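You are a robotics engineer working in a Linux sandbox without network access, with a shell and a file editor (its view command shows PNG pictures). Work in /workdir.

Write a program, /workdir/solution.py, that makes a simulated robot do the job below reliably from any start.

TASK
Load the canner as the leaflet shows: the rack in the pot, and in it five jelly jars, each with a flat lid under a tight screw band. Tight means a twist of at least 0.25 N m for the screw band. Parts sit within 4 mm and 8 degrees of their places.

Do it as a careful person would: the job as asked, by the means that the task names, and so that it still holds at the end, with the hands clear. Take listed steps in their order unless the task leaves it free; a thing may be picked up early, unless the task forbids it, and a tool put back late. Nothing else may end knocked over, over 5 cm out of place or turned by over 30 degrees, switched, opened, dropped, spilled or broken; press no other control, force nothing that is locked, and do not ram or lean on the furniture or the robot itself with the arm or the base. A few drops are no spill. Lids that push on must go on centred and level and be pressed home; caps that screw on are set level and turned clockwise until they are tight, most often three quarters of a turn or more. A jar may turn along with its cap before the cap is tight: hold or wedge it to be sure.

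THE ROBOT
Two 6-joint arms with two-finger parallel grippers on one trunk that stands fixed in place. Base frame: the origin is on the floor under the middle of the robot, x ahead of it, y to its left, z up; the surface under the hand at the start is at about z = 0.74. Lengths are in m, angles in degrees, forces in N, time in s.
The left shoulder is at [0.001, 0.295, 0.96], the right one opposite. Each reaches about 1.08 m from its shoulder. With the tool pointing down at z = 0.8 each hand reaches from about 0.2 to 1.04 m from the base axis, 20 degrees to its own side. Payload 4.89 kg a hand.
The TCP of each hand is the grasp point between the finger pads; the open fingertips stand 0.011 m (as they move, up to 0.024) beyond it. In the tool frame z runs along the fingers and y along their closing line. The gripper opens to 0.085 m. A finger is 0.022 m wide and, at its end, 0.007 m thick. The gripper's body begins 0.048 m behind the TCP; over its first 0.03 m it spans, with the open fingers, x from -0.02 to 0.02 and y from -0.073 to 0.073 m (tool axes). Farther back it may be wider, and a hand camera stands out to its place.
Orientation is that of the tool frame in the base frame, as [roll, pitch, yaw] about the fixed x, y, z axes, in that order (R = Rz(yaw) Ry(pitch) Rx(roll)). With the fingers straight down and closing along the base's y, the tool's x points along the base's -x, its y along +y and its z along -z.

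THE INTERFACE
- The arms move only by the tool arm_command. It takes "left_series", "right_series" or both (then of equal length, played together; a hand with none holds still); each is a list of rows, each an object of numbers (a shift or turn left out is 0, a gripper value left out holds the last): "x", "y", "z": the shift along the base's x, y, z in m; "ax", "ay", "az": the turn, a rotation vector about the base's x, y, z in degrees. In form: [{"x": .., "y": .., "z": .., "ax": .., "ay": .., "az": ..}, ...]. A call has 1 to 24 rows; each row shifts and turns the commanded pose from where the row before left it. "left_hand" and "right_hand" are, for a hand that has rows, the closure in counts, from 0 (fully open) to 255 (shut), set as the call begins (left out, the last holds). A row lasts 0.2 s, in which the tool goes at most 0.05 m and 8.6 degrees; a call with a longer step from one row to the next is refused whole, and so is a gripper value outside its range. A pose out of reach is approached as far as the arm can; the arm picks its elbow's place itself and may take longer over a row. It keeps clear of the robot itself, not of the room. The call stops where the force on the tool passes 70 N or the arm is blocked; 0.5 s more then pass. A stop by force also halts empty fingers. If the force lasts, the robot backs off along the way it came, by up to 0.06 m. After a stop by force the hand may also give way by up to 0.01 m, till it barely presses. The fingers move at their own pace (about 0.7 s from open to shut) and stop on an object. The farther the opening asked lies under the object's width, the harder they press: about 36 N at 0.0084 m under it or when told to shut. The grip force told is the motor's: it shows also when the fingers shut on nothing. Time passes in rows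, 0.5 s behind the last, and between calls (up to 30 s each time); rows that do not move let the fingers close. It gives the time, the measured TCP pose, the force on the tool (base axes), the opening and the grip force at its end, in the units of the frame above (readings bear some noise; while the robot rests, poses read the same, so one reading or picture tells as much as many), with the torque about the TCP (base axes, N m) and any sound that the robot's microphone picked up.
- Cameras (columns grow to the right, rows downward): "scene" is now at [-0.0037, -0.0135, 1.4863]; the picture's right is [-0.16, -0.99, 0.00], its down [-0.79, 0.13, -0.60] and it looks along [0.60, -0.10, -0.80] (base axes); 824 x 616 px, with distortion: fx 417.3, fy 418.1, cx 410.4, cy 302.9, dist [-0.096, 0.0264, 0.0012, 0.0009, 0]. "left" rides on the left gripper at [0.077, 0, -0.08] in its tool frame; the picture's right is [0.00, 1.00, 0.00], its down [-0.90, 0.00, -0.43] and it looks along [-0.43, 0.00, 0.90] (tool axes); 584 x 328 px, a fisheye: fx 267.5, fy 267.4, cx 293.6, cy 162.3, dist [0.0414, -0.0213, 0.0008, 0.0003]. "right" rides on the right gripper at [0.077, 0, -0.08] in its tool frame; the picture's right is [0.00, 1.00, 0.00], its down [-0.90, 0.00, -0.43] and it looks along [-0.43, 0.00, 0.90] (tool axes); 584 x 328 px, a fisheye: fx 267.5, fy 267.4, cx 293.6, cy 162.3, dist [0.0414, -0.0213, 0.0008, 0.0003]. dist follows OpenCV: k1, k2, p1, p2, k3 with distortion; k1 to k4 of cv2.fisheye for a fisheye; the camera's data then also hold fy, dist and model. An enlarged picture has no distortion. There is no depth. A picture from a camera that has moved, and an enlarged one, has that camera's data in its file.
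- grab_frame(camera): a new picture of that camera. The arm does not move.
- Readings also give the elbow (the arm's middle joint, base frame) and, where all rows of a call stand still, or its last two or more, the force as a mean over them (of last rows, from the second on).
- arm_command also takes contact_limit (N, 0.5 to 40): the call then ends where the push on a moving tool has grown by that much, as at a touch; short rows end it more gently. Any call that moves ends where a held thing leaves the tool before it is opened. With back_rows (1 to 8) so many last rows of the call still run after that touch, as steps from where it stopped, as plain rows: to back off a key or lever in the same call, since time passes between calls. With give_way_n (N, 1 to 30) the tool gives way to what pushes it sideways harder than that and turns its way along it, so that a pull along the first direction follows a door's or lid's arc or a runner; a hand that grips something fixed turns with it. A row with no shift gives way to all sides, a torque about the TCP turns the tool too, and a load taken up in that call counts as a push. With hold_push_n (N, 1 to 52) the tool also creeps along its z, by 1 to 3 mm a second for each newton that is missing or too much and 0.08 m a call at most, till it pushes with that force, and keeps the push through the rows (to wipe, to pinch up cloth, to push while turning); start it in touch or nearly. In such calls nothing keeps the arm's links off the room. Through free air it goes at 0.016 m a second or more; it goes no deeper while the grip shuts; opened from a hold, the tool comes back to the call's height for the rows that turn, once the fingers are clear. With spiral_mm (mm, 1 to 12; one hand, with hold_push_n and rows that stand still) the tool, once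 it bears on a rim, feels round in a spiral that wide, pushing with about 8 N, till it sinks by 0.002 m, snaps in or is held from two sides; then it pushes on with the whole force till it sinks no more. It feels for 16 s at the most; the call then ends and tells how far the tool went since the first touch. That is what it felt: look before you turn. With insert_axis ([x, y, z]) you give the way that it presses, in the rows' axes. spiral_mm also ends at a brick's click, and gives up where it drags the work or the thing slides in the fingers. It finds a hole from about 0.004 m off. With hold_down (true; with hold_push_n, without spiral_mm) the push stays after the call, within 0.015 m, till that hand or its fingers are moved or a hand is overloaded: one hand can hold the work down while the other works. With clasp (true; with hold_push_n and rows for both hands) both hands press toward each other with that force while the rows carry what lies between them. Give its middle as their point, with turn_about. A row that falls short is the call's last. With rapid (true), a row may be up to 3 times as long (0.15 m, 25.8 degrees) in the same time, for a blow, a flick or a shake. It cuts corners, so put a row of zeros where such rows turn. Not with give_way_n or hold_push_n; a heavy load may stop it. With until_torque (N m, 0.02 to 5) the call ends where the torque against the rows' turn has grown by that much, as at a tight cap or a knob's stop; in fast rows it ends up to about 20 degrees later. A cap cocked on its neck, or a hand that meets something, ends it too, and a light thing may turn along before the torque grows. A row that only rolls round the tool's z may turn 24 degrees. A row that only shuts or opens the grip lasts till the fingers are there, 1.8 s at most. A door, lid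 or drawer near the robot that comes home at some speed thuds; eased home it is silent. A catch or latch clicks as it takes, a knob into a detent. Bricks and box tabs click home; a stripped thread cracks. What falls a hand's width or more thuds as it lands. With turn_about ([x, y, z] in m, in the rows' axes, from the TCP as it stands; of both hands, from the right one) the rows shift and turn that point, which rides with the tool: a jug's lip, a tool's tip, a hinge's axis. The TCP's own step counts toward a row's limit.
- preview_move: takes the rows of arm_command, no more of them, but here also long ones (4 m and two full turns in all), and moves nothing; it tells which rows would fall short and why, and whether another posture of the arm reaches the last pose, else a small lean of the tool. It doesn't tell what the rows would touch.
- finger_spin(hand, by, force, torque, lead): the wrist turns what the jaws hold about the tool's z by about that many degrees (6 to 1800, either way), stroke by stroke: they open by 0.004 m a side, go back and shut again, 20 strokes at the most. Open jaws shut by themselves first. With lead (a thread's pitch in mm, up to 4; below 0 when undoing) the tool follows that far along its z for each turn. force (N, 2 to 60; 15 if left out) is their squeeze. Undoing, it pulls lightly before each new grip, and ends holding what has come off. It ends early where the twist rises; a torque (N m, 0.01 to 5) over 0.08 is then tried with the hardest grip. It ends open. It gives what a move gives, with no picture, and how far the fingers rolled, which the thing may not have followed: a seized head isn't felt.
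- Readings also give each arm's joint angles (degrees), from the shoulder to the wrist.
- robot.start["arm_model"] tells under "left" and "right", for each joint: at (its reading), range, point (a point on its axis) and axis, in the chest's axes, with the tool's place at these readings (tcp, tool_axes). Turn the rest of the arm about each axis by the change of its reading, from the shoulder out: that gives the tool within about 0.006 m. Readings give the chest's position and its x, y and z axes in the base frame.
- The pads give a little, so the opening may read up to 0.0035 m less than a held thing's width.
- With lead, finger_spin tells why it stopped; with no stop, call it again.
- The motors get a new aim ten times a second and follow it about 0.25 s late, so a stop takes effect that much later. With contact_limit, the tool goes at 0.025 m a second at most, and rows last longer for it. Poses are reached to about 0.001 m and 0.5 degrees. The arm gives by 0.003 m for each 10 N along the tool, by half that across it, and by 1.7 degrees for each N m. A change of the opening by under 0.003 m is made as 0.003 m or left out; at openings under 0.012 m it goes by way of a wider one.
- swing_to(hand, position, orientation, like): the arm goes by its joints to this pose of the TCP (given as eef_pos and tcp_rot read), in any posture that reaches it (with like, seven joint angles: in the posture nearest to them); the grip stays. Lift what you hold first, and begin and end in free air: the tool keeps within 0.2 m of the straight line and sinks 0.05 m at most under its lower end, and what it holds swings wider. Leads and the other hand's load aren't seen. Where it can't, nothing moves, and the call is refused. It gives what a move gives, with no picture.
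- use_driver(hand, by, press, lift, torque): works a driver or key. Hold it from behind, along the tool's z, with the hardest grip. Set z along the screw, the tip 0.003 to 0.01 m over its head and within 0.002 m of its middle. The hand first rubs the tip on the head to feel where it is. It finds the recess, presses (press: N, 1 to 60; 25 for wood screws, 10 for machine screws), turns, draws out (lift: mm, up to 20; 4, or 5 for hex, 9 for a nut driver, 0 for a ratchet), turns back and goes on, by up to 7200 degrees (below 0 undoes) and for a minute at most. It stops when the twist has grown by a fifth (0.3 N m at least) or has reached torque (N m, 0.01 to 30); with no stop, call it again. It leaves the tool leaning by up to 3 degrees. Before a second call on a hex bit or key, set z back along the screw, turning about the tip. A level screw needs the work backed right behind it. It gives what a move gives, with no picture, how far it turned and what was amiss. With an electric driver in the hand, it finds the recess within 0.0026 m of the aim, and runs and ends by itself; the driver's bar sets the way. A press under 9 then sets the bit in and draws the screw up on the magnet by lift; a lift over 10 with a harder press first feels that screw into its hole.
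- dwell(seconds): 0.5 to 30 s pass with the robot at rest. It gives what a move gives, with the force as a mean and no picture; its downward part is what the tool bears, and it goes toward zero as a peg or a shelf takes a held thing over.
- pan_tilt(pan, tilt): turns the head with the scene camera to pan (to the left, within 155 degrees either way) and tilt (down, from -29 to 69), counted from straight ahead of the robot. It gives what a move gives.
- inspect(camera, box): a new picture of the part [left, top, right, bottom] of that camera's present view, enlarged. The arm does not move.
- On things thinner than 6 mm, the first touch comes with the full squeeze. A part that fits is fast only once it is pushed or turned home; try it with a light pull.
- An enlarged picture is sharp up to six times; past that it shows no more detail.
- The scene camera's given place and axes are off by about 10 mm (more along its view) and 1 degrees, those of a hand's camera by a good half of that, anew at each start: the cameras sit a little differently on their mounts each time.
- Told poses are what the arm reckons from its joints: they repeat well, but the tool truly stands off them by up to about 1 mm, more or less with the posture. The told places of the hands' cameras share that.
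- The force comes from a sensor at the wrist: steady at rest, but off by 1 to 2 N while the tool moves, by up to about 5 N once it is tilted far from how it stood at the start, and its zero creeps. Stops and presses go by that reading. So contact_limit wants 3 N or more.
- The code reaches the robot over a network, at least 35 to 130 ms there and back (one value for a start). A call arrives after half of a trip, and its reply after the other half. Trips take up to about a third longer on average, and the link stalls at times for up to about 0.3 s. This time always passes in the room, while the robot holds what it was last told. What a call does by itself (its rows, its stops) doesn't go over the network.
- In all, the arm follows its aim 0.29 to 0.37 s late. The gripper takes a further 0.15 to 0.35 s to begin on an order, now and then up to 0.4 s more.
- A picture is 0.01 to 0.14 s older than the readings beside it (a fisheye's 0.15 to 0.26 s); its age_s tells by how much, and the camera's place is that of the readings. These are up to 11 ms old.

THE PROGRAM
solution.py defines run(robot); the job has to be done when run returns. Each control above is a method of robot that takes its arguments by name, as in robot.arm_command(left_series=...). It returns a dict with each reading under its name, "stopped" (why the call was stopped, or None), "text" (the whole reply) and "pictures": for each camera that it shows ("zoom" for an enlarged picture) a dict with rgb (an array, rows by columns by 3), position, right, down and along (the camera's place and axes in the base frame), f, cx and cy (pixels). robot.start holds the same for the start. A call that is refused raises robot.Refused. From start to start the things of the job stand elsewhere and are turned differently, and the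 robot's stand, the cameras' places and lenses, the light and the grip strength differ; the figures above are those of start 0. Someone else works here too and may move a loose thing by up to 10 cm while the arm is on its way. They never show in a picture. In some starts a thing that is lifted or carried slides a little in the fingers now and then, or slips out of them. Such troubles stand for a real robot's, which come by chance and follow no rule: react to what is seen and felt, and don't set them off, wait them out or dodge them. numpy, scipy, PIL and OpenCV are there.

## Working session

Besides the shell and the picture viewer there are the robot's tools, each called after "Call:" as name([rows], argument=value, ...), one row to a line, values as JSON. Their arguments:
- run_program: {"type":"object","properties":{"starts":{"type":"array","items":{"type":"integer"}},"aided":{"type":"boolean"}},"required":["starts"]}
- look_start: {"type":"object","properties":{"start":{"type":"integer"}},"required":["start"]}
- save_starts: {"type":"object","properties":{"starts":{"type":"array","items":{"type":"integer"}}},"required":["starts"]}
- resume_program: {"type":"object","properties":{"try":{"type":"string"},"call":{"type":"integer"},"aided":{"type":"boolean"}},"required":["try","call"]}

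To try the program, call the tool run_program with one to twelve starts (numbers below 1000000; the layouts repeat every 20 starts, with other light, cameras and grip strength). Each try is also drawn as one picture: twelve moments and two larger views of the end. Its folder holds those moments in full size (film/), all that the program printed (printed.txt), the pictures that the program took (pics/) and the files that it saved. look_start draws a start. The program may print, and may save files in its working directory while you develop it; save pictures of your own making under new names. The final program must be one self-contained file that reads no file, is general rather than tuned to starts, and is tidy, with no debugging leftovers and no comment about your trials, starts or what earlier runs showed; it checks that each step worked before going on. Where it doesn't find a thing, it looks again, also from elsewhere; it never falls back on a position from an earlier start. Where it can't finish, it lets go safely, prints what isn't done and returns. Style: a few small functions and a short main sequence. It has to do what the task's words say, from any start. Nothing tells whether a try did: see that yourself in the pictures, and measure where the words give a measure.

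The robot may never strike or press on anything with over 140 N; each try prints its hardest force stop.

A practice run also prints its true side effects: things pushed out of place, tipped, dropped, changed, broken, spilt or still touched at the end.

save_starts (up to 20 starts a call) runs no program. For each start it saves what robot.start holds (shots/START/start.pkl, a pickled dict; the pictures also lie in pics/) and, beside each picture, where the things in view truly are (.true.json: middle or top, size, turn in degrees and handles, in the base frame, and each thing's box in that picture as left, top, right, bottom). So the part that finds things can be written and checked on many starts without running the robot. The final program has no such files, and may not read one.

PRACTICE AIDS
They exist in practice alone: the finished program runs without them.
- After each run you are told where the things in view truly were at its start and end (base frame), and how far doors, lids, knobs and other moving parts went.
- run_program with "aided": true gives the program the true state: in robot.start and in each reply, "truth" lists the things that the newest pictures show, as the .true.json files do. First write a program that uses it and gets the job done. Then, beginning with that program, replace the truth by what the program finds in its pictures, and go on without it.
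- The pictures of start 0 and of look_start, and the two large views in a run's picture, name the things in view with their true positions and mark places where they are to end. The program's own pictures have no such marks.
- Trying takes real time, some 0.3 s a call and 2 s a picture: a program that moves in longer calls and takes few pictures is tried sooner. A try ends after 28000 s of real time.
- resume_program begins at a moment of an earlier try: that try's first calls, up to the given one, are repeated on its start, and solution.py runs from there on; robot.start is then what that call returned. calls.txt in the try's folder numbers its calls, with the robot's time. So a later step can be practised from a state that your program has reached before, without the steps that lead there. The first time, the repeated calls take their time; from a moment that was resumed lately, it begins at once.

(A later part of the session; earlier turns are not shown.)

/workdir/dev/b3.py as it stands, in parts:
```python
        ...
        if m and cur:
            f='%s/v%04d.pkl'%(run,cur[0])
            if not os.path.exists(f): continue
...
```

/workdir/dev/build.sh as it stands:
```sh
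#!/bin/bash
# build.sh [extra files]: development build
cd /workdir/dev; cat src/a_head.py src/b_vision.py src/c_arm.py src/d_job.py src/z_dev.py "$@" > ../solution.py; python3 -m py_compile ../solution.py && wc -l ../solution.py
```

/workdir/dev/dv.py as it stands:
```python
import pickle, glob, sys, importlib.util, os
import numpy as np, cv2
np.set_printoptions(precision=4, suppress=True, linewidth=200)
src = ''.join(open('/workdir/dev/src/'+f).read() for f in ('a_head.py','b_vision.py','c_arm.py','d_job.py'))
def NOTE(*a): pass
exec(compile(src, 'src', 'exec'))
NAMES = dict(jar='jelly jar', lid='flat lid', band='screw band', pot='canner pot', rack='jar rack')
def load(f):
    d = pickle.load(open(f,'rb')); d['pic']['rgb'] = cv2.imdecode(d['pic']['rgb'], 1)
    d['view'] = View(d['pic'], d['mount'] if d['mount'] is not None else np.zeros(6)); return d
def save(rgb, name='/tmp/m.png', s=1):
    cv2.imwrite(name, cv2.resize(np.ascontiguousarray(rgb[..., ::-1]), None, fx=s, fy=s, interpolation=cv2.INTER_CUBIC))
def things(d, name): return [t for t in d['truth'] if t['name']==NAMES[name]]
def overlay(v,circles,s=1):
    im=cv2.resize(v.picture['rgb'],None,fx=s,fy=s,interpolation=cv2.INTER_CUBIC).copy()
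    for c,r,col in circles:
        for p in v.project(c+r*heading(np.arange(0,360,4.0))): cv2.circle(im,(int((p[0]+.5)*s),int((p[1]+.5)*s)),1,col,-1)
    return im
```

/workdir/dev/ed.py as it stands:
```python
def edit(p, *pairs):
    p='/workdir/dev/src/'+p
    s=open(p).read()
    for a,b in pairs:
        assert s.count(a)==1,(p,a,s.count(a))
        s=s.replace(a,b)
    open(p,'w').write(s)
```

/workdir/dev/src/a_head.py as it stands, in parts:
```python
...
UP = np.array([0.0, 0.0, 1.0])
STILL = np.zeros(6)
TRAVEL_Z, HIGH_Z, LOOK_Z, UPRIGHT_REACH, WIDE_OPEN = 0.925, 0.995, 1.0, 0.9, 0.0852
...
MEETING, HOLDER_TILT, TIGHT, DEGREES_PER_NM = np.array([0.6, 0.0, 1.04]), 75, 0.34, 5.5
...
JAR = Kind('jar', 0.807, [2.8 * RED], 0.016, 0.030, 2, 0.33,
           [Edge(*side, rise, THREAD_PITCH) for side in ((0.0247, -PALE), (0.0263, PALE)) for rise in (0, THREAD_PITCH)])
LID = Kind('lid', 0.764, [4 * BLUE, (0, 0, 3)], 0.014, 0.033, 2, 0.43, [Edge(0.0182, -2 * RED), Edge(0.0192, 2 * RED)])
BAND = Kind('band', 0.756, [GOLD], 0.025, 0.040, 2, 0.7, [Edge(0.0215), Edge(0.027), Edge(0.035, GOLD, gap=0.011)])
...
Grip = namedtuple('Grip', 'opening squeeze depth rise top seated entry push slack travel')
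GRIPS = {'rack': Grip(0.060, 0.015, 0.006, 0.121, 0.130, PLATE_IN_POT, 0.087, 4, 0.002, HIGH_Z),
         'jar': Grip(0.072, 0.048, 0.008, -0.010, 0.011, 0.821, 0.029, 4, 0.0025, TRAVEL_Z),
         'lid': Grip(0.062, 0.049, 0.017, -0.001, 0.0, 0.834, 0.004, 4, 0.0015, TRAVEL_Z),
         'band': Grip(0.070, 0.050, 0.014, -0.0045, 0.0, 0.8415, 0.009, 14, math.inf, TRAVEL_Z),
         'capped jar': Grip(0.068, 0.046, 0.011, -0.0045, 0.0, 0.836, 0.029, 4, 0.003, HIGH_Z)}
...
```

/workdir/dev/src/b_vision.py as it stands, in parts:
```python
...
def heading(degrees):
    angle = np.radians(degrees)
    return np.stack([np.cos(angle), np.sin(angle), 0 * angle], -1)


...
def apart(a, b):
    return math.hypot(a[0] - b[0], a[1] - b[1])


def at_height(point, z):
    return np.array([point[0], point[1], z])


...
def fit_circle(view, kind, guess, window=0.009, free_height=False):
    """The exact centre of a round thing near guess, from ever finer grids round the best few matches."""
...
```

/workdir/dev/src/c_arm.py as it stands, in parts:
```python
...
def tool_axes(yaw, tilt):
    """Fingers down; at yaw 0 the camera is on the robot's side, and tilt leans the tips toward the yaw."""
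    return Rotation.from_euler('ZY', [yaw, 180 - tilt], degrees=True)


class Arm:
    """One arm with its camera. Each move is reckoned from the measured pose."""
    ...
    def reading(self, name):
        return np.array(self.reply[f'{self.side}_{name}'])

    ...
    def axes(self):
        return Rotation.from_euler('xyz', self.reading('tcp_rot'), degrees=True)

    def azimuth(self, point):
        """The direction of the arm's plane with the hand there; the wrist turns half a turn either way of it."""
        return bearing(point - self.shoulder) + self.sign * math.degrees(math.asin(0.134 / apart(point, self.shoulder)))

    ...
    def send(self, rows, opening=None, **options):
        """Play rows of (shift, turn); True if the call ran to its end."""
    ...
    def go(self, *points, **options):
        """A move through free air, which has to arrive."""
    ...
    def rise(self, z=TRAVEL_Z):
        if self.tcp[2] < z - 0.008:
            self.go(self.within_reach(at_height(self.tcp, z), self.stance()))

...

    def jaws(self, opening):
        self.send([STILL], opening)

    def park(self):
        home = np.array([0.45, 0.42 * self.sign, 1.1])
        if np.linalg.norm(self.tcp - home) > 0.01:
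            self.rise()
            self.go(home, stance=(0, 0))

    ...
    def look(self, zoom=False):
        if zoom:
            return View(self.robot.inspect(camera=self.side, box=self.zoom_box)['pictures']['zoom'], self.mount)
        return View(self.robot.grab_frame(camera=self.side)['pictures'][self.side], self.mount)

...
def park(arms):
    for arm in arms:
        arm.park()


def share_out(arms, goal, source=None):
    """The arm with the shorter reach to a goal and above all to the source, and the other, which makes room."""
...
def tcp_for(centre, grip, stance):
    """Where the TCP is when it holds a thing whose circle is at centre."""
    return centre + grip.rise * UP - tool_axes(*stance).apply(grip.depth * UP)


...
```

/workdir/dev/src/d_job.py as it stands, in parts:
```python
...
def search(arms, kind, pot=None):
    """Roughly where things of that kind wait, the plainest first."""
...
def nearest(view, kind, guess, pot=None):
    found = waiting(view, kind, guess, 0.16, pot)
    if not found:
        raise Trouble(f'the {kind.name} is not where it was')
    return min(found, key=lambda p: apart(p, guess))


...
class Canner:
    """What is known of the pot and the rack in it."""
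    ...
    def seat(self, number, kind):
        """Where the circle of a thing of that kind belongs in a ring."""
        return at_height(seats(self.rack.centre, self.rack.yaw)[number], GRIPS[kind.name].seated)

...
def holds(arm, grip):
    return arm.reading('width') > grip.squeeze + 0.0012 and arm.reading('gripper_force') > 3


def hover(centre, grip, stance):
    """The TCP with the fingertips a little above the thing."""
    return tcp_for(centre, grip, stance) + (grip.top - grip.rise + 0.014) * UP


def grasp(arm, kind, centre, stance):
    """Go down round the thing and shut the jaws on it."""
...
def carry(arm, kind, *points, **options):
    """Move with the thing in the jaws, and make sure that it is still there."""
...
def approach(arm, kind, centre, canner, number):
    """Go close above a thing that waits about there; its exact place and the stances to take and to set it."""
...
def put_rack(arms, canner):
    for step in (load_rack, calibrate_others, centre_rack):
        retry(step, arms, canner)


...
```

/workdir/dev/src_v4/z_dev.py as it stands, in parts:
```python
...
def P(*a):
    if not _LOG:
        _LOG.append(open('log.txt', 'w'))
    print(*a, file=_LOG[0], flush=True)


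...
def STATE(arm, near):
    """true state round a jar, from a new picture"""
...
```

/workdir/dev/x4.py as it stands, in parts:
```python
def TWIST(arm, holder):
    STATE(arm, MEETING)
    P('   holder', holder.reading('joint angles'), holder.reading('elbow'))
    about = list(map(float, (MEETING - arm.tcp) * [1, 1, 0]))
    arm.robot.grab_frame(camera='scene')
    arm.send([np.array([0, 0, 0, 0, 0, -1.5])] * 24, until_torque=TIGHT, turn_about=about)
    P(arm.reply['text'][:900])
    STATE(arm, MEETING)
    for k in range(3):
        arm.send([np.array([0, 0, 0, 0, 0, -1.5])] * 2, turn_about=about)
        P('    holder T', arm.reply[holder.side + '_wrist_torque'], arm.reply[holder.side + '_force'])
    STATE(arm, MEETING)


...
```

```bash
cd /workdir/runs; for d in 01[378]* 02[1-5]*; do grep -B3 "slipped out" $d/log.txt | grep "left the tool" | awk -v d=$d '{print d, $0}' | cut -c1-250; done; grep -h "left the tool" 013_start1/log.txt | cut -c1-250; grep -n "^ *272 " -A3 025_start29/calls.txt | cut -c1-400; grep -h "heard" */log.txt | wc -l
```

```text
013_start1   20   28.3 l 4  [0.8867, 0.3179, 0.9941] d [-0.7  0.7 -0.9] [179.8, -0.1, -177.9] F [-0.3, 0.1, -0.3] T [-0.01, -0.05, -0.01] w 0.0148 0.0 stopped in row 4 (left hand): the held thing left the tool; the commanded pose is now the measured 
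021_start3   51   76.8 r 4  [0.5027, -0.1882, 0.925] d [-0.9  0.1  0. ] [-179.7, 0.2, 77.1] F [-0.3, -0.1, 0.2] T [0.02, -0.06, -0.01] w 0.0483 0.0 stopped in row 4 (right hand): the held thing left the tool; the commanded pose is now the measured   
024_start1  482  671.9 l 5  [0.7776, 0.0584, 0.9796] d [ -0.2   0.5 -15.4] [179.9, 0.2, 108.0] F [-0.1, 0.8, 0.0] T [-0.11, -0.01, -0.01] w 0.0456 0.0 stopped in row 4 (left hand): the held thing left the tool; the commanded pose is now the measured 
024_start15  383  489.0 r 5  [0.7646, -0.2107, 0.996] d [0.3 0.8 1. ] [-179.9, 0.0, 121.3] F [0.1, 0.3, -0.1] T [-0.05, 0.01, 0.0] w 0.0456 0.1 stopped in row 5 (right hand): the held thing left the tool; the commanded pose is now the measured   
024_start15  588  807.1 r 5  [0.6771, -0.1792, 0.9955] d [-0.3  0.   0.5] [-179.8, -0.2, 49.6] F [-0.2, -0.4, 0.3] T [0.06, 0.0, -0.01] w 0.0456 0.0 stopped in row 5 (right hand): the held thing left the tool; the commanded pose is now the measured  
025_start29  272  376.6 r 5  [0.5391, 0.1628, 0.9252] d [ 0.  -0.1  0.2] [-179.8, -0.2, -179.9] F [-0.7, -0.7, -0.7] T [0.13, -0.07, -0.01] w 0.0495 0.1 stopped in row 5 (right hand): the held thing left the tool; the commanded pose is now the measur
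  20   28.3 l 4  [0.8867, 0.3179, 0.9941] d [-0.7  0.7 -0.9] [179.8, -0.1, -177.9] F [-0.3, 0.1, -0.3] T [-0.01, -0.05, -0.01] w 0.0148 0.0 stopped in row 4 (left hand): the held thing left the tool; the commanded pose is now the measured o  
272:272 376.6 s arm_command
273-273 378.0 s arm_command
274-274 381.8 s arm_command
275-275 384.9 s arm_command
2
```

```bash
cd /workdir/runs; grep -A22 "the jar slipped out" 021_start3/log.txt | cut -c1-170 | head -40
```

```text
  # trouble place the jar slipped out
  53   81.9 r 14  [0.4495, -0.42, 1.0993] d [-0.5  0.  -0.7] [-179.7, 0.2, -179.8] F [-0.3, -0.2, 0.2] T [0.02, -0.05, 0.01] w 0.0723 0.0   
  54   85.3 r 13  [0.7003, 0.0066, 0.9994] d [ 0.   0.1 -0.6] [179.8, -0.1, -156.4] F [-0.5, -0.3, 0.0] T [0.04, -0.08, 0.02] w 0.0723 0.0   
  55 PIC right grab place_again/survey/look_from
     fit pot {'window': 0.015} [0.7001 0.0057 0.841 ] sup 0.47 spot [1.97] err(away,side,z) [-0.4 -1.2  0.5] tilt 0
     handles 94.0 err 1
     fit rack [0.7002 0.0068 0.754 ] 76.6 172 err [ 1.2 -1.2  0. ] 0.6
  56   87.1 r 4  [0.7182, 0.0826, 0.9247] d [-0.1 -0.1 -0.3] [-179.9, 0.1, -152.2] F [-0.4, -0.4, 0.6] T [0.06, -0.07, 0.0] w 0.0723 0.0   
  57 PIC right insp place_again/look_from
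     fit jar FAILS near [0.7183 0.0827 0.821 ] sup 0.18
  58   91.6 r 18 {'hand': 40} [0.5687, -0.2242, 0.9252] d [ 0.6 -0.4  0.2] [179.7, -0.2, 77.1] F [0.1, 0.0, 0.6] T [0.0, 0.01, 0.01] w 0.0723 0.0   
  59 PIC right grab place_again/place/approach
  # plan jar 0 [ 0.5975 -0.2094  0.807 ] [-102.    0.] [-102.    0.]
  60   92.9 r 2 {'hand': 40} [0.5975, -0.2091, 0.9248] d [ 0.   0.3 -0.2] [-179.7, 0.0, 77.6] F [0.1, 0.3, 0.3] T [-0.04, 0.02, 0.0] w 0.0723 0.1   
  61   94.1 r 3  [0.598, -0.209, 0.8553] d [0.5 0.4 0.3] [179.8, -0.1, 78.1] F [0.2, -0.1, 0.5] T [0.01, 0.0, 0.02] w 0.0723 0.1   
  62 PIC right insp place_again/place/approach
     fit jar  [ 0.5974 -0.2117  0.807 ] sup 0.59 spot [] err(away,side,z) [0.4 1.5 0. ] tilt 0
  63   95.3 r 2 {'hand': 40} [0.5968, -0.2114, 0.8402] d [-0.6  0.3  0.2] [-179.7, 0.0, 78.1] F [-0.4, 0.1, 0.8] T [-0.02, -0.05, 0.03] w 0.0723 0.1   
  64   97.8 r 9 {'contact_limit': 4} [0.598, -0.2123, 0.8052] d [ 0.6 -0.6  0.2] [179.8, -0.1, 78.1] F [-0.2, 0.1, 0.8] T [-0.02, -0.04, 0.02] w 0.072 0.0   
  65   99.2 r 1 {'hand': 112} [0.5979, -0.2123, 0.8052] d [-0.1  0.   0. ] [179.8, -0.1, 78.1] F [-0.48, 0.04, 0.8] T [-0.02, -0.08, 0.01] w 0.0576 27.6   
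  66  100.7 r 4  [0.5977, -0.2123, 0.9242] d [-0.2  0.  -0.8] [-179.9, -0.1, 78.1] F [0.3, 0.1, -2.4] T [-0.03, 0.02, 0.01] w 0.0576 27.3   
  67  103.1 r 9  [0.7179, 0.0822, 0.9247] d [-0.4 -0.5 -0.3] [179.9, 0.2, 78.1] F [-0.3, 0.0, -2.0] T [0.0, -0.06, 0.0] w 0.0573 26.5   
  68 PIC right insp place/settle/set_down
```

```bash
cd /workdir/runs; for d in 024* 025*; do echo $d $(grep -B1 "{'hand': 109}" $d/log.txt | awk '/^--/{next} /hand.: 109/{for(i=1;i<=NF;i++) if($i=="w") printf "%s/%s/%.1fs ", $(i+1), $(i+2), $2-t; next} {t=$2}') '| jar' $(grep "{'hand': 112}" $d/log.txt | head -2| awk '{for(i=1;i<=NF;i++) if($i=="w") printf "%s/%s ", $(i+1), $(i+2)}'); done; python3 - <<'E'
import pickle,glob
f=sorted(glob.glob('/workdir/shots/*/start.pkl'))[0]
s=pickle.load(open(f,'rb'))
for j in s['arm_model']['left']['joints'] if 'joints' in s['arm_model']['left'] else s['arm_model']['left'].items(): print(j)
E
grep -h "row [45] (.*left the tool" 024_start15/log.txt | cut -c230-400 | head -3
```

```text
024_start1 0.0519/16.9/1.5s 0.0507/17.8/1.5s 0.0507/18.3/1.2s 0.0519/17.8/1.5s 0.0519/18.0/1.5s | jar 0.0577/24.9 0.0581/26.1
024_start10 0.0508/18.8/1.6s 0.0508/18.4/1.5s 0.0517/17.7/1.3s 0.0513/17.4/1.5s 0.0513/18.0/1.6s 0.0513/17.1/1.6s 0.0517/17.4/1.3s 0.0517/17.8/1.5s | jar 0.0581/25.3 0.0576/26.1
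024_start15 0.0516/17.1/1.5s 0.0516/16.5/1.4s 0.0516/17.5/1.3s 0.0513/17.7/1.4s 0.0513/16.9/1.8s 0.0513/17.4/1.5s 0.0513/17.5/1.9s 0.0513/17.5/1.0s 0.0521/17.0/1.3s | jar 0.0567/21.3 0.0575/25.1
024_start17 0.0521/5.3/5.7s 0.0521/4.7/1.3s 0.0521/4.0/5.7s 0.0521/4.5/5.7s 0.0516/3.9/1.3s | jar 0.0569/17.6 0.0581/21.2
024_start5 0.0508/17.5/1.5s 0.0521/16.6/1.5s 0.0521/17.8/1.5s 0.0515/17.4/1.6s 0.0512/17.6/1.6s | jar 0.0581/23.8 0.0568/23.5
024_start7 0.0516/19.9/1.6s 0.0512/20.5/1.6s 0.052/20.2/1.5s 0.052/20.8/1.5s 0.052/19.8/1.5s 0.0516/19.7/1.3s | jar 0.0572/29.5 0.058/33.2
025_start29 0.0512/16.7/1.4s 0.0515/17.0/1.4s 0.0521/17.8/1.5s 0.0521/17.4/1.6s 0.0515/17.0/1.6s | jar 0.0581/31.7 0.0568/29.4
025_start32 0.0512/3.5/5.8s 0.0507/3.1/5.8s 0.0515/5.0/5.8s 0.0491/0.1/1.5s 0.052/4.2/5.8s 0.0515/4.4/1.4s | jar 0.058/18.2 0.0572/18.1
('at', [25.4, 17.48, 0.0, 79.79, 97.21, 90.03, 25.38])
('range', [[-170.0, 170.0], [-95.0, 112.0], [0.0, 0.0], [2.0, 164.0], [-66.0, 273.0], [-170.0, 170.0], [-175.0, 175.0]])
('point', [[0.06, 0.42, 0.0], [0.0008, 0.2953, 0.0], [0.0008, 0.2953, 0.0], [0.1723, 0.3589, 0.4054], [0.5236, 0.1921, 0.3558], [0.4691, 0.0774, 0.3558], [0.5594, 0.0346, 0.2557]])
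('axis', [[0.0, 0.0, -1.0], [0.4289, 0.9033, 0.0], [0.0, 0.0, 0.0], [0.4289, 0.9033, 0.0], [-0.4289, -0.9033, 0.0], [0.9033, -0.4289, -0.001], [0.0007, -0.0009, 1.0]])
('slides', [False, False, False, False, False, False, False])
('tcp', [0.5593, 0.0347, 0.1136])
('tool_axes', [[-1.0, 0.0003, 0.0007], [0.0003, 1.0, 0.0009], [-0.0007, 0.0009, -1.0]])
ed   
easured   
```

```bash
cd /workdir/dev; cp -r src src_v5; cat ed.py; cat > /tmp/e.py <<'E'
import sys; sys.path.insert(0,'/workdir/dev')
from ed import edit
edit('a_head.py',("'lid': Grip(0.062, 0.049,","'lid': Grip(0.062, 0.048,"))
edit('d_job.py',("arm.reading('gripper_force') > 3","arm.reading('gripper_force') > 1"))
edit('c_arm.py',("""    def jaws(self, opening):""","""    def slide(self, shift):
        \"\"\"Shift the tool slowly, however it is turned.\"\"\"
        self.send([np.append(shift / 4, np.zeros(3))] * 4 + [STILL])

    def jaws(self, opening):"""))
E
python3 /tmp/e.py
cat > x5.py <<'E'


def turn_over(arm, holder, kind):
    grip, level = GRIPS[kind.name], (holder.azimuth(MEETING), 90)
    tilt = arm.stance()[1]
    stance = level[0] - 90 * arm.sign, tilt
    inclined = stance[0], tilt + 8
    thick = 0.016 if kind is BAND else 0.002
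    carry(arm, kind, tcp_for(MEETING, grip, inclined), stance=inclined)
    P('axis of A', arm.axes.apply(UP))
    ahead = heading(level[0])
    point = MEETING - thick / 2 * UP - 0.012 * ahead
    holder.go(point - 0.08 * ahead, stance=level, opening=WIDE_OPEN)
    roll = 172 * arm.sign
    holder.roll(roll, 22)
    P('   holder', holder.reading('joint angles'), 'x', holder.axes.apply([1, 0, 0]))
    arm.robot.grab_frame(camera='scene')
    holder.slide(point - holder.tcp)
    P(holder.reply['text'][:300])
    holder.slide(point - holder.tcp)
    arm.robot.inspect(camera='scene', box=[260, 100, 560, 400])
    holder.jaws(grip.squeeze)
    P('both', holds(arm, grip), holds(holder, grip), holder.reply[arm.side + '_width'], holder.reply[arm.side + '_force'])
    arm.jaws(grip.opening)
    arm.go(tcp_for(MEETING, grip, stance) + 0.1 * UP, stance=stance)
    holder.roll(-roll, 22)
    holder.go(point, stance=level)
    P('holder holds', holds(holder, grip))
    arm.go(hover(MEETING, grip, stance) + 0.015 * UP)
    view = arm.look(zoom=True)
    STATE(arm, MEETING)
    centre = MEETING
    with suppress(Trouble):
        centre = fit_circle(view, kind, MEETING, free_height=True)
    grasp(arm, kind, MEETING, stance)
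    holder.jaws(WIDE_OPEN)
    holder.slide(-0.08 * ahead)
    P('A holds', holds(arm, grip))
    arm.look(zoom=True)
    holder.park()


def true_things(robot, name):
    robot.pan_tilt(pan=0, tilt=50)
    return [t for t in robot.grab_frame(camera='scene')['truth'] if t['name'] == NAMES[name]]


def experiment(robot):
    arms, canner = (Arm(robot, 'left'), Arm(robot, 'right')), Canner()
    put_rack(arms, canner)
    rng = np.random.default_rng(int(canner.pot[0] * 1e4))
    for kind in (BAND, LID, JAR):
        grip = GRIPS[kind.name]
        places = search(arms, kind, canner.pot)[:5]
        for n, guess in enumerate(places[:3] if kind is JAR else places[:4]):
            try:
                arm, holder = share_out(arms, guess)
                number = min(range(5), key=lambda k: apart(canner.seat(k, kind), arm.shoulder))
                centre, taking, setting = approach(arm, kind, guess, canner, number)
                grasp(arm, kind, centre, taking)
                home = arm.tcp
                if n == 0 and kind is not JAR:
                    arm.rise()
                    turn_over(arm, holder, kind)
                    arm.go(at_height(home, TRAVEL_Z), stance=taking)
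                    h = 0.02
                else:
                    h = rng.uniform(0.04, 0.12)
                off = np.append(rng.normal(0, 0.006, 2), 0) if n else 0.012 * heading(rng.uniform(0, 360))
                arm.go(home + h * UP + off)
                arm.send([np.append(0.03 * UP + np.append(rng.normal(0, 0.004, 2), 0), np.zeros(3))] * 2 + [STILL], grip.opening)
                arm.rise()
                r = robot.grab_frame(camera=arm.side)
                T = [t for t in r['truth'] if t['name'] == NAMES[kind.name]]
                t = min(T, key=lambda t: apart(t['centre'], centre)) if T else None
                P('DROP', kind.name, n, 'h %.3f' % h, 'from', centre, t)
                if kind is JAR:
                    continue
                c = centre
                with suppress(Trouble):
                    c = nearest(arm.look(), kind, centre, canner.pot)
                if t and apart(t['centre'], centre) < 0.05:
                    c = at_height(t['centre'], kind.z)
                for turn in (-50, 50):
                    stance = taking[0] + turn, taking[1]
                    if abs(stance[0] - arm.azimuth(c)) > 165:
                        stance = taking[0] - 2 * turn, taking[1]
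                    arm.go(at_height(tcp_for(c, grip, stance), 0.86), stance=stance)
                    arm.look(zoom=True)
            except Trouble as e:
                P('TROUBLE', e)
                for a in arms:
                    a.jaws(WIDE_OPEN)
                with suppress(Trouble):
                    park(arms)
    park(arms)
E
./build.sh x5.py; python3 - <<'E'
import sys; sys.path.insert(0,'/workdir/dev')
from dv import *
for sign in (1,-1):
    az=-sign*-26.6   # holder azimuth (right holder for left arm)
    az=26.6*sign
    A=tool_axes(az-90*sign,8); B=tool_axes(az,90)
    B2=Rotation.from_rotvec(B.apply(-UP)*172*sign,degrees=True)*B
    print(sign,'A z',A.apply(UP),'B x',B2.apply([1,0,0]),'B y.Az',B2.apply([0,1,0])@A.apply(UP))
E
```

```text
def edit(p, *pairs):
    p='/workdir/dev/src/'+p
    s=open(p).read()
    for a,b in pairs:
        assert s.count(a)==1,(p,a,s.count(a))
        s=s.replace(a,b)
    open(p,'w').write(s)
1183 ../solution.py
1 A z [ 0.0623 -0.1244 -0.9903] B x [ 0.0623 -0.1244  0.9903] B y.Az 0.2756373558169993
-1 A z [ 0.0623  0.1244 -0.9903] B x [0.0623 0.1244 0.9903] B y.Az -0.2756373558169993
```

```bash
cd /workdir/dev; sed -i 's/roll = 172 \* arm.sign/roll = -172 * arm.sign/' x5.py; ./build.sh x5.py
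```

```text
1183 ../solution.py
```

Call:
run_program(starts=[0,2,4,6,17,12], aided=true)

```text
start 0: the program ran to its end; ended at 343 s after 256 calls; force stops 0; side effects: none; picture: runs/026_start0/film.png
truly, at the start (base frame, m): canner pot middle [0.617, -0.112, 0.79], turned -86.0 degrees; jar rack middle [0.636, 0.226, 0.81], turned -86.0 degrees; jelly jar middle [0.404, -0.206, 0.779], turned -89.0 degrees; flat lid middle [0.689, -0.354, 0.763], turned -80.0 degrees; jelly jar middle [0.369, -0.292, 0.779], turned 113.0 degrees; flat lid middle [0.704, -0.437, 0.763], turned -80.0 degrees; jelly jar middle [0.438, -0.403, 0.779], turned -143.0 degrees; flat lid middle [0.72, -0.521, 0.763], turned -80.0 degrees; jelly jar middle [0.488, -0.526, 0.779], turned 44.0 degrees; flat lid middle [0.614, -0.41, 0.763], turned -80.0 degrees; jelly jar middle [0.479, -0.627, 0.779], turned -16.0 degrees; flat lid middle [0.629, -0.495, 0.763], turned -80.0 degrees; screw band middle [0.399, -0.106, 0.748], turned -105.0 degrees; screw band middle [0.431, -0.016, 0.748], turned -91.0 degrees; screw band middle [0.409, 0.086, 0.748], turned 26.0 degrees; screw band middle [0.57, 0.426, 0.748], turned 94.0 degrees
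truly, at the end (base frame, m):

start 2: the program ran to its end; ended at 374 s after 268 calls; force stops 0; side effects: none; picture: runs/026_start2/film.png
truly, at the start (base frame, m): canner pot middle [0.641, 0.017, 0.79], turned -94.0 degrees; jar rack middle [0.665, 0.414, 0.81], turned 143.0 degrees; jelly jar middle [0.452, -0.021, 0.779], turned 17.0 degrees; flat lid middle [0.722, -0.205, 0.763], turned -90.0 degrees; jelly jar middle [0.509, -0.203, 0.779], turned -106.0 degrees; flat lid middle [0.722, -0.29, 0.763], turned -90.0 degrees; jelly jar middle [0.484, -0.332, 0.779], turned -129.0 degrees; flat lid middle [0.722, -0.375, 0.763], turned -90.0 degrees; jelly jar middle [0.635, -0.468, 0.779], turned -63.0 degrees; flat lid middle [0.638, -0.247, 0.763], turned -90.0 degrees; jelly jar middle [0.538, -0.497, 0.779], turned 9.0 degrees; flat lid middle [0.638, -0.333, 0.763], turned -90.0 degrees; screw band middle [0.43, 0.074, 0.748], turned -92.0 degrees; screw band middle [0.452, 0.154, 0.748], turned -100.0 degrees; screw band middle [0.441, 0.244, 0.748], turned -102.0 degrees; screw band middle [0.447, 0.349, 0.748], turned -94.0 degrees
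truly, at the end (base frame, m):

start 4: the program ran to its end; ended at 242 s after 169 calls; force stops 0; side effects: sk lid2 is still touched; picture: runs/026_start4/film.png
truly, at the start (base frame, m): canner pot middle [0.712, -0.02, 0.79], turned -91.0 degrees; jar rack middle [0.807, 0.323, 0.81], turned -33.0 degrees; jelly jar middle [0.502, -0.101, 0.779], turned -152.0 degrees; flat lid middle [0.8, -0.25, 0.763], turned -90.0 degrees; jelly jar middle [0.549, -0.31, 0.779], turned 144.0 degrees; flat lid middle [0.8, -0.335, 0.763], turned -90.0 degrees; jelly jar middle [0.526, -0.2, 0.779], turned 69.0 degrees; flat lid middle [0.8, -0.42, 0.763], turned -90.0 degrees; jelly jar middle [0.54, -0.415, 0.779], turned 94.0 degrees; flat lid middle [0.716, -0.292, 0.763], turned -90.0 degrees; jelly jar middle [0.552, -0.523, 0.779], turned -161.0 degrees; flat lid middle [0.716, -0.378, 0.763], turned -90.0 degrees; screw band middle [0.502, 0.016, 0.748], turned -97.0 degrees; screw band middle [0.515, 0.178, 0.748], turned -57.0 degrees; screw band middle [0.57, 0.385, 0.748], turned 9.0 degrees; screw band middle [0.546, 0.272, 0.748], turned -107.0 degrees
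truly, at the end (base frame, m): canner pot middle [0.712, -0.02, 0.79], turned -91.0 degrees; jar rack middle [0.713, -0.02, 0.814], turned -91.0 degrees; jelly jar middle [0.502, -0.101, 0.779], turned -152.0 degrees; flat lid middle [0.8, -0.25, 0.763], turned -90.0 degrees; jelly jar middle [0.549, -0.31, 0.779], turned 144.0 degrees; flat lid middle [0.8, -0.335, 0.763], turned -90.0 degrees; jelly jar middle [0.526, -0.2, 0.779], turned 69.0 degrees; flat lid middle [0.6, 0.0, 1.04], turned -8.0 degrees; jelly jar middle [0.54, -0.415, 0.779], turned 94.0 degrees; flat lid middle [0.716, -0.292, 0.763], turned -90.0 degrees; jelly jar middle [0.552, -0.523, 0.779], turned -161.0 degrees; flat lid middle [0.716, -0.378, 0.763], turned -90.0 degrees; screw band middle [0.502, 0.016, 0.748], turned -97.0 degrees; screw band middle [0.53, 0.182, 0.748], turned -50.0 degrees; screw band middle [0.559, 0.384, 0.748], turned 131.0 degrees; screw band middle [0.55, 0.29, 0.748], turned -106.0 degrees
s]), np.array(self.stance())
                                                          ~~~~~~~~~~~^^
  File "solution.py", line 282, in stance
    return yaw, math.degrees(math.asin(fingers @ heading(yaw)))
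                             ~~~~~~~~~^^^^^^^^^^^^^^^^^^^^^^^^
ValueError: math domain error

start 6: the program ran to its end; ended at 381 s after 275 calls; force stops 0; side effects: none; picture: runs/026_start6/film.png
truly, at the start (base frame, m): canner pot middle [0.759, 0.062, 0.79], turned -85.0 degrees; jar rack middle [0.826, 0.384, 0.81], turned -89.0 degrees; jelly jar middle [0.548, -0.041, 0.779], turned -114.0 degrees; flat lid middle [0.819, -0.196, 0.763], turned -90.0 degrees; jelly jar middle [0.519, -0.211, 0.779], turned -5.0 degrees; flat lid middle [0.819, -0.281, 0.763], turned -90.0 degrees; jelly jar middle [0.649, -0.239, 0.779], turned -70.0 degrees; flat lid middle [0.818, -0.366, 0.763], turned -90.0 degrees; jelly jar middle [0.637, -0.355, 0.779], turned -135.0 degrees; flat lid middle [0.735, -0.238, 0.763], turned -90.0 degrees; jelly jar middle [0.68, -0.471, 0.779], turned 43.0 degrees; flat lid middle [0.734, -0.324, 0.763], turned -90.0 degrees; screw band middle [0.537, 0.083, 0.748], turned -180.0 degrees; screw band middle [0.552, 0.16, 0.748], turned -90.0 degrees; screw band middle [0.651, 0.332, 0.748], turned -70.0 degrees; screw band middle [0.564, 0.357, 0.748], turned 8.0 degrees
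truly, at the end (base frame, m): canner pot middle [0.759, 0.062, 0.79], turned -85.0 degrees; jar rack middle [0.759, 0.063, 0.814], turned -85.0 degrees; jelly jar middle [0.54, -0.036, 0.779], turned -113.0 degrees; flat lid middle [0.793, -0.188, 0.759], turned -87.0 degrees; jelly jar middle [0.577, -0.226, 0.786], turned 2.0 degrees; flat lid middle [0.87, -0.317, 0.747], turned 177.0 degrees; jelly jar middle [0.648, -0.229, 0.779], turned -67.0 degrees; flat lid middle [0.86, -0.372, 0.749], turned -58.0 degrees; jelly jar middle [0.637, -0.355, 0.779], turned -135.0 degrees; flat lid middle [0.741, -0.234, 0.763], turned -89.0 degrees; jelly jar middle [0.68, -0.471, 0.779], turned 43.0 degrees; flat lid middle [0.734, -0.324, 0.763], turned -90.0 degrees; screw band middle [0.54, 0.092, 0.748], turned 176.0 degrees; screw band middle [0.554, 0.159, 0.748], turned -85.0 degrees; screw band middle [0.651, 0.332, 0.748], turned -70.0 degrees; screw band middle [0.535, 0.409, 0.748], turned 151.0 degrees

start 17: the program ran to its end; ended at 372 s after 265 calls; force stops 0; side effects: none; picture: runs/026_start17/film.png
truly, at the start (base frame, m): canner pot middle [0.807, -0.067, 0.79], turned -99.0 degrees; jar rack middle [0.899, 0.375, 0.81], turned -103.0 degrees; jelly jar middle [0.593, -0.171, 0.779], turned -94.0 degrees; flat lid middle [0.916, -0.338, 0.763], turned -90.0 degrees; jelly jar middle [0.6, -0.255, 0.779], turned -95.0 degrees; flat lid middle [0.916, -0.423, 0.763], turned -90.0 degrees; jelly jar middle [0.704, -0.359, 0.779], turned -172.0 degrees; flat lid middle [0.916, -0.508, 0.763], turned -90.0 degrees; jelly jar middle [0.749, -0.618, 0.779], turned -140.0 degrees; flat lid middle [0.832, -0.38, 0.763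], turned -90.0 degrees; jelly jar middle [0.692, -0.477, 0.779], turned 53.0 degrees; flat lid middle [0.832, -0.466, 0.763], turned -90.0 degrees; screw band middle [0.599, -0.021, 0.748], turned -96.0 degrees; screw band middle [0.608, 0.073, 0.748], turned -96.0 degrees; screw band middle [0.594, 0.161, 0.748], turned -90.0 degrees; screw band middle [0.624, 0.259, 0.748], turned -99.0 degrees
truly, at the end (base frame, m):

start 12: the program ran to its end; ended at 357 s after 264 calls; force stops 0; side effects: none; picture: runs/026_start12/film.png
truly, at the start (base frame, m): canner pot middle [0.781, 0.01, 0.79], turned -91.0 degrees; jar rack middle [0.957, 0.309, 0.81], turned 94.0 degrees; jelly jar middle [0.582, -0.053, 0.779], turned -86.0 degrees; flat lid middle [0.893, -0.224, 0.763], turned -95.0 degrees; jelly jar middle [0.587, -0.221, 0.779], turned -41.0 degrees; flat lid middle [0.886, -0.309, 0.763], turned -95.0 degrees; jelly jar middle [0.689, -0.229, 0.779], turned 4.0 degrees; flat lid middle [0.879, -0.394, 0.763], turned -95.0 degrees; jelly jar middle [0.589, -0.478, 0.779], turned -70.0 degrees; flat lid middle [0.806, -0.259, 0.763], turned -95.0 degrees; jelly jar middle [0.634, -0.378, 0.779], turned -113.0 degrees; flat lid middle [0.799, -0.345, 0.763], turned -95.0 degrees; screw band middle [0.593, 0.145, 0.748], turned -93.0 degrees; screw band middle [0.679, 0.258, 0.748], turned -90.0 degrees; screw band middle [0.699, 0.406, 0.748], turned -175.0 degrees; screw band middle [0.584, 0.374, 0.748], turned 26.0 degrees
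truly, at the end (base frame, m): canner pot middle [0.781, 0.01, 0.79], turned -91.0 degrees; jar rack middle [0.782, 0.011, 0.814], turned 55.0 degrees; jelly jar middle [0.657, -0.092, 0.769], turned -132.0 degrees; flat lid middle [0.842, -0.216, 0.751], turned -24.0 degrees; jelly jar middle [0.629, -0.264, 0.769], turned 48.0 degrees; flat lid middle [0.865, -0.299, 0.76], turned -97.0 degrees; jelly jar middle [0.689, -0.229, 0.779], turned 4.0 degrees; flat lid middle [0.922, -0.381, 0.749], turned -34.0 degrees; jelly jar middle [0.589, -0.5, 0.779], turned -70.0 degrees; flat lid middle [0.803, -0.261, 0.763], turned -97.0 degrees; jelly jar middle [0.634, -0.378, 0.779], turned -113.0 degrees; flat lid middle [0.837, -0.369, 0.751], turned -158.0 degrees; screw band middle [0.593, 0.145, 0.748], turned -93.0 degrees; screw band middle [0.682, 0.257, 0.748], turned -93.0 degrees; screw band middle [0.703, 0.397, 0.748], turned -174.0 degrees; screw band middle [0.578, 0.387, 0.748], turned 107.0 degrees
```

```bash
cd /workdir/runs; for d in 026*; do echo $d; grep -E "^(DROP|TROUBLE|both|holder holds|A holds)" $d/log.txt | sed -E "s/'name': '[a-z ]*', //; s/'size': \[[^]]*\], //; s/'yaw': [-0-9.]*, //" | cut -c1-170; done
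```

```text
026_start0
both True True 0.0588 [0.7, 0.2, 0.5]
holder holds True
A holds True
DROP band 0 h 0.020 from [0.4062 0.2408 0.756 ] {'centre': [0.409, 0.086, 0.748], 'tilt': 0, 'foot_top_z': [0.74, 0.756]}
DROP band 1 h 0.086 from [0.4096 0.086  0.756 ] None
DROP band 2 h 0.109 from [0.5707 0.4258 0.756 ] None
DROP band 3 h 0.044 from [ 0.431  -0.0155  0.756 ] None
both True True 0.0513 [1.5, 2.5, 0.4]
holder holds True
A holds True
DROP lid 0 h 0.020 from [ 0.72   -0.5202  0.764 ] None
DROP lid 1 h 0.100 from [ 0.7039 -0.4368  0.764 ] None
DROP lid 2 h 0.076 from [ 0.6885 -0.3532  0.764 ] None
TROUBLE the lid is not where it was
DROP jar 0 h 0.063 from [ 0.3682 -0.2924  0.807 ] None
DROP jar 1 h 0.040 from [ 0.4031 -0.2058  0.807 ] None
DROP jar 2 h 0.043 from [ 0.4376 -0.4025  0.807 ] None
026_start12
both True True 0.0588 [-0.3, 1.1, 0.6]
holder holds True
A holds True
DROP band 0 h 0.020 from [0.584  0.3736 0.756 ] {'centre': [0.578, 0.387, 0.748], 'tilt': 180, 'foot_top_z': [0.74, 0.756]}
DROP band 1 h 0.076 from [0.6997 0.4057 0.756 ] {'centre': [0.703, 0.397, 0.748], 'tilt': 0, 'foot_top_z': [0.74, 0.756]}
DROP band 2 h 0.078 from [0.6517 0.5462 0.756 ] {'centre': [0.653, 0.555, 0.748], 'tilt': 0, 'foot_top_z': [0.74, 0.756]}
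DROP band 3 h 0.117 from [0.6792 0.258  0.756 ] {'centre': [0.682, 0.257, 0.748], 'tilt': 0, 'foot_top_z': [0.74, 0.756]}
both True True 0.0515 [0.3, 1.2, -1.1]
holder holds True
A holds True
DROP lid 0 h 0.020 from [ 0.8793 -0.3935  0.764 ] {'centre': [0.922, -0.381, 0.749], 'tilt': 163, 'foot_top_z': [0.737, 0.76]}
DROP lid 1 h 0.094 from [ 0.893  -0.2244  0.764 ] {'centre': [0.843, -0.216, 0.761], 'tilt': 159, 'foot_top_z': [0.748, 0.775]}
DROP lid 2 h 0.070 from [ 0.8857 -0.3093  0.764 ] {'centre': [0.865, -0.299, 0.76], 'tilt': 19, 'foot_top_z': [0.747, 0.772]}
DROP lid 3 h 0.092 from [ 0.7979 -0.3449  0.764 ] {'centre': [0.837, -0.369, 0.751], 'tilt': 180, 'foot_top_z': [0.75, 0.752]}
DROP jar 0 h 0.043 from [ 0.5885 -0.4784  0.807 ] {'centre': [0.589, -0.5, 0.779], 'tilt': 0, 'foot_top_z': [0.74, 0.818]}
DROP jar 1 h 0.097 from [ 0.5859 -0.2215  0.807 ] {'centre': [0.629, -0.264, 0.769], 'tilt': 90, 'foot_top_z': [0.732, 0.806]}
DROP jar 2 h 0.062 from [ 0.5815 -0.0532  0.807 ] {'centre': [0.657, -0.092, 0.769], 'tilt': 90, 'foot_top_z': [0.728, 0.81]}
026_start17
both True True 0.0593 [0.4, 0.3, 0.2]
holder holds True
A holds True
DROP band 0 h 0.020 from [0.6246 0.2587 0.756 ] None
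DROP band 1 h 0.059 from [0.6295 0.3626 0.756 ] None
DROP band 2 h 0.109 from [0.5943 0.1618 0.756 ] None
DROP band 3 h 0.058 from [0.6072 0.0739 0.756 ] None
both True True 0.0509 [1.9, 2.1, 1.0]
holder holds True
A holds True
DROP lid 0 h 0.020 from [ 0.9171 -0.5067  0.764 ] None
DROP lid 1 h 0.102 from [ 0.9159 -0.3365  0.764 ] None
DROP lid 2 h 0.076 from [ 0.9163 -0.4219  0.764 ] None
DROP lid 3 h 0.105 from [ 0.8323 -0.4647  0.764 ] None
DROP jar 0 h 0.102 from [ 0.5922 -0.1707  0.807 ] None
DROP jar 1 h 0.087 from [ 0.5995 -0.2535  0.807 ] None
DROP jar 2 h 0.092 from [ 0.7042 -0.3578  0.807 ] None
026_start2
both True True 0.0589 [2.9, -1.1, 0.0]
holder holds True
A holds True
DROP band 0 h 0.020 from [0.448  0.3483 0.756 ] None
DROP band 1 h 0.076 from [0.4413 0.2436 0.756 ] None
DROP band 2 h 0.115 from [0.4315 0.4878 0.756 ] None
DROP band 3 h 0.105 from [0.4518 0.1535 0.756 ] None
both True True 0.0521 [0.7, -1.5, -0.2]
holder holds True
A holds True
DROP lid 0 h 0.020 from [ 0.7219 -0.2898  0.764 ] None
DROP lid 1 h 0.069 from [ 0.7216 -0.2048  0.764 ] None
DROP lid 2 h 0.041 from [ 0.7213 -0.3746  0.764 ] None
DROP lid 3 h 0.054 from [ 0.6373 -0.2468  0.764 ] None
DROP jar 0 h 0.073 from [ 0.5378 -0.4971  0.807 ] None
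DROP jar 1 h 0.088 from [ 0.4515 -0.0205  0.807 ] None
DROP jar 2 h 0.072 from [ 0.4833 -0.3318  0.807 ] None
026_start4
both True True 0.0589 [0.9, -0.1, -0.4]
holder holds True
A holds True
DROP band 0 h 0.020 from [0.5706 0.385  0.756 ] {'centre': [0.559, 0.384, 0.748], 'tilt': 180, 'foot_top_z': [0.74, 0.756]}
DROP band 1 h 0.077 from [0.5007 0.5025 0.756 ] {'centre': [0.559, 0.384, 0.748], 'tilt': 180, 'foot_top_z': [0.74, 0.756]}
DROP band 2 h 0.102 from [0.5148 0.1776 0.756 ] {'centre': [0.53, 0.182, 0.749], 'tilt': 2, 'foot_top_z': [0.74, 0.758]}
DROP band 3 h 0.077 from [0.5457 0.2722 0.756 ] {'centre': [0.55, 0.29, 0.748], 'tilt': 0, 'foot_top_z': [0.74, 0.756]}
both True True 0.0521 [1.3, 0.4, -0.5]
holder holds True
A holds True
026_start6
both True True 0.0588 [0.5, 1.1, -0.4]
holder holds True
A holds True
DROP band 0 h 0.020 from [0.5189 0.4176 0.756 ] {'centre': [0.535, 0.409, 0.748], 'tilt': 180, 'foot_top_z': [0.74, 0.756]}
DROP band 1 h 0.053 from [0.552  0.1606 0.756 ] {'centre': [0.554, 0.159, 0.748], 'tilt': 0, 'foot_top_z': [0.74, 0.756]}
DROP band 2 h 0.079 from [0.5867 0.4699 0.756 ] {'centre': [0.584, 0.459, 0.748], 'tilt': 0, 'foot_top_z': [0.74, 0.756]}
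DROP band 3 h 0.058 from [0.537  0.0835 0.756 ] {'centre': [0.54, 0.092, 0.748], 'tilt': 0, 'foot_top_z': [0.74, 0.756]}
both True True 0.052 [2.4, 0.9, 0.7]
holder holds True
A holds True
DROP lid 0 h 0.020 from [ 0.8188 -0.3649  0.764 ] {'centre': [0.859, -0.369, 0.749], 'tilt': 163, 'foot_top_z': [0.737, 0.761]}
DROP lid 1 h 0.073 from [ 0.819  -0.1948  0.764 ] {'centre': [0.793, -0.188, 0.759], 'tilt': 17, 'foot_top_z': [0.748, 0.77]}
DROP lid 2 h 0.045 from [ 0.8186 -0.2799  0.764 ] {'centre': [0.87, -0.317, 0.747], 'tilt': 167, 'foot_top_z': [0.74, 0.754]}
DROP lid 3 h 0.077 from [ 0.7351 -0.2367  0.764 ] {'centre': [0.741, -0.234, 0.763], 'tilt': 0, 'foot_top_z': [0.762, 0.764]}
DROP jar 0 h 0.112 from [ 0.6489 -0.2379  0.807 ] {'centre': [0.643, -0.228, 0.779], 'tilt': 0, 'foot_top_z': [0.74, 0.818]}
DROP jar 1 h 0.101 from [ 0.5191 -0.2097  0.807 ] {'centre': [0.577, -0.226, 0.786], 'tilt': 44, 'foot_top_z': [0.733, 0.839]}
DROP jar 2 h 0.042 from [ 0.5474 -0.0393  0.807 ] {'centre': [0.54, -0.036, 0.779], 'tilt': 0, 'foot_top_z': [0.74, 0.818]}
```

```bash
cd /workdir/runs; grep -A32 "^axis of A" 026_start6/log.txt | tail -33 | cut -c1-210
```

```text
axis of A [ 0.0574  0.1308 -0.9898]
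 158  231.9 l 13 {'hand': 0} [0.517, 0.0416, 1.0388] d [-0.7  0.4 -0.2] [118.4, 89.9, 91.8] F [2.0, -1.9, 0.6] T [0.03, 0.08, 0.11] w 0.0852 0.0   
 159  234.3 l 8  [0.5176, 0.0415, 1.038] d [ 0.6 -0.1 -0.8] [-91.8, -82.1, -114.9] F [2.0, -2.4, 0.2] T [-0.01, 0.03, 0.18] w 0.0852 0.0   
   holder [ 26.4  32.9   0.  131.6 254.2  89.7 172.1] x [-0.0579 -0.1247  0.9905]
 160 PIC scene grab experiment/turn_over
 161  236.2 l 5  [0.5891, 0.0061, 1.0393] d [-0.2  0.7  0.3] [-91.8, -82.0, -115.0] F [1.8, -1.9, 0.2] T [-0.01, 0.05, 0.12] w 0.0852 0.1   
clock: 236.2
left_eef_pos: [0.5891, 0.0061, 1.0393]
left_tcp_rot: [-91.8, -82.0, -115.0]
left_force: [1.8, -1.9, 0.2]
left_wrist_torque: [-0.01, 0.05, 0.12]
left_width: 0.0852
left_gripper_force: 0.1
left_joint angles: [26.4, 37.1, 0.0, 119.0, 245.8, 89.7, 172.0]
left_elbow: [0.2869, 0.3, 1.2989]
ri
 162  238.0 l 5  [0.5888, 0.0052, 1.0394] d [-0.5 -0.2  0.4] [-91.8, -82.0, -115.0] F [1.8, -1.9, 0.4] T [0.0, 0.06, 0.12] w 0.0852 0.0   
 163 PIC scene insp experiment/turn_over
 164  240.1 l 1 {'hand': 112} [0.5887, 0.0048, 1.0393] d [-0.1 -0.4 -0.1] [-91.8, -82.1, -115.1] F [0.43, -2.34, 0.31] T [-0.02, 0.06, 0.04] w 0.0516 17.4   
both True True 0.052 [2.4, 0.9, 0.7]
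 165  241.3 r 1 {'hand': 70} [0.5985, -0.0021, 1.0555] d [-0.1 -0.4 -0.2] [179.7, 8.3, -116.5] F [0.72, 0.5, 0.23] T [-0.09, 0.04, 0.0] w 0.0616 0.0   
 166  242.9 r 4  [0.6002, -0.0006, 1.156] d [ 0.2 -0.5  0. ] [-179.8, 0.2, -116.5] F [-0.1, -0.2, 0.2] T [0.04, 0.0, -0.01] w 0.0616 0.1   
 167  245.3 l 8  [0.5895, 0.0051, 1.0393] d [0.8 0.3 0. ] [171.6, 89.6, 145.0] F [2.1, -1.9, 0.4] T [0.03, 0.06, 0.13] w 0.0516 17.3   
 168  246.5 l 2  [0.5887, 0.0048, 1.0391] d [-0.6 -0.6  0.1] [-25.3, 89.7, -51.9] F [2.5, -2.0, 0.4] T [0.02, 0.06, 0.1] w 0.0516 17.7   
holder holds True
 169  247.8 r 3  [0.5999, 0.0006, 1.0859] d [-0.1  0.7 -0.1] [179.7, 0.0, -116.5] F [0.0, 0.3, 1.3] T [-0.03, 0.03, -0.02] w 0.0616 0.2   
 170 PIC right insp experiment/turn_over
 171 PIC right grab experiment/turn_over/STATE
   TRUE lid [0.6, -0.001, 1.039] y-3 t180 | pot [0.759, 0.062, 0.79] y-85 t0 | rack [0.759, 0.063, 0.814] y-85 t0 
     fit lid FAILS near [0.6  0.   1.04] sup 0.12
 172  249.3 r 2 {'hand': 70} [0.5998, -0.0004, 1.0707] d [-0.2 -0.3 -0.3] [-179.8, 0.2, -116.5] F [1.2, -1.1, 0.4] T [0.14, 0.19, -0.01] w 0.0616 0.2   
 173  250.9 r 4 {'contact_limit': 4} [0.6009, -0.0002, 1.0561] d [ 0.9 -0.1  0.1] [-179.8, 0.2, -116.5] F [-0.2, -0.2, 0.5] T [0.04, -0.02, -0.01] w 0.0616 0.0   
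 174  252.5 r 1 {'hand': 112} [0.6006, 0.0, 1.0563] d [-0.3  0.2  0.2] [-179.9, 0.2, -116.5] F [-0.87, 0.0, 0.91] T [0.05, -0.05, -0.05] w 0.052 17.2   
```

```bash
cd /workdir/dev; cat > c2.py <<'E'
from dv import *
import re
ims=[]
for run in sorted(glob.glob('../runs/026*')):
    L=open(run+'/log.txt').read().split('\n')
    for i,l in enumerate(L):
        if l.startswith('DROP lid'):
            n=[int(x.split()[0]) for x in L[i:i+12] if 'PIC' in x and 'insp' in x][:1]
            for k in n:
                d=load(run+'/v%04d.pkl'%k); im=cv2.resize(d['pic']['rgb'],(330,330),interpolation=cv2.INTER_AREA)
                cv2.putText(im,run[-7:]+' %d'%k,(5,20),0,0.6,(0,0,255),2); ims.append(im)
while len(ims)%5: ims.append(0*ims[0])
save(np.vstack([np.hstack(ims[i:i+5]) for i in range(0,len(ims),5)]))
E
python3 c2.py
```

```text
(no output)
```

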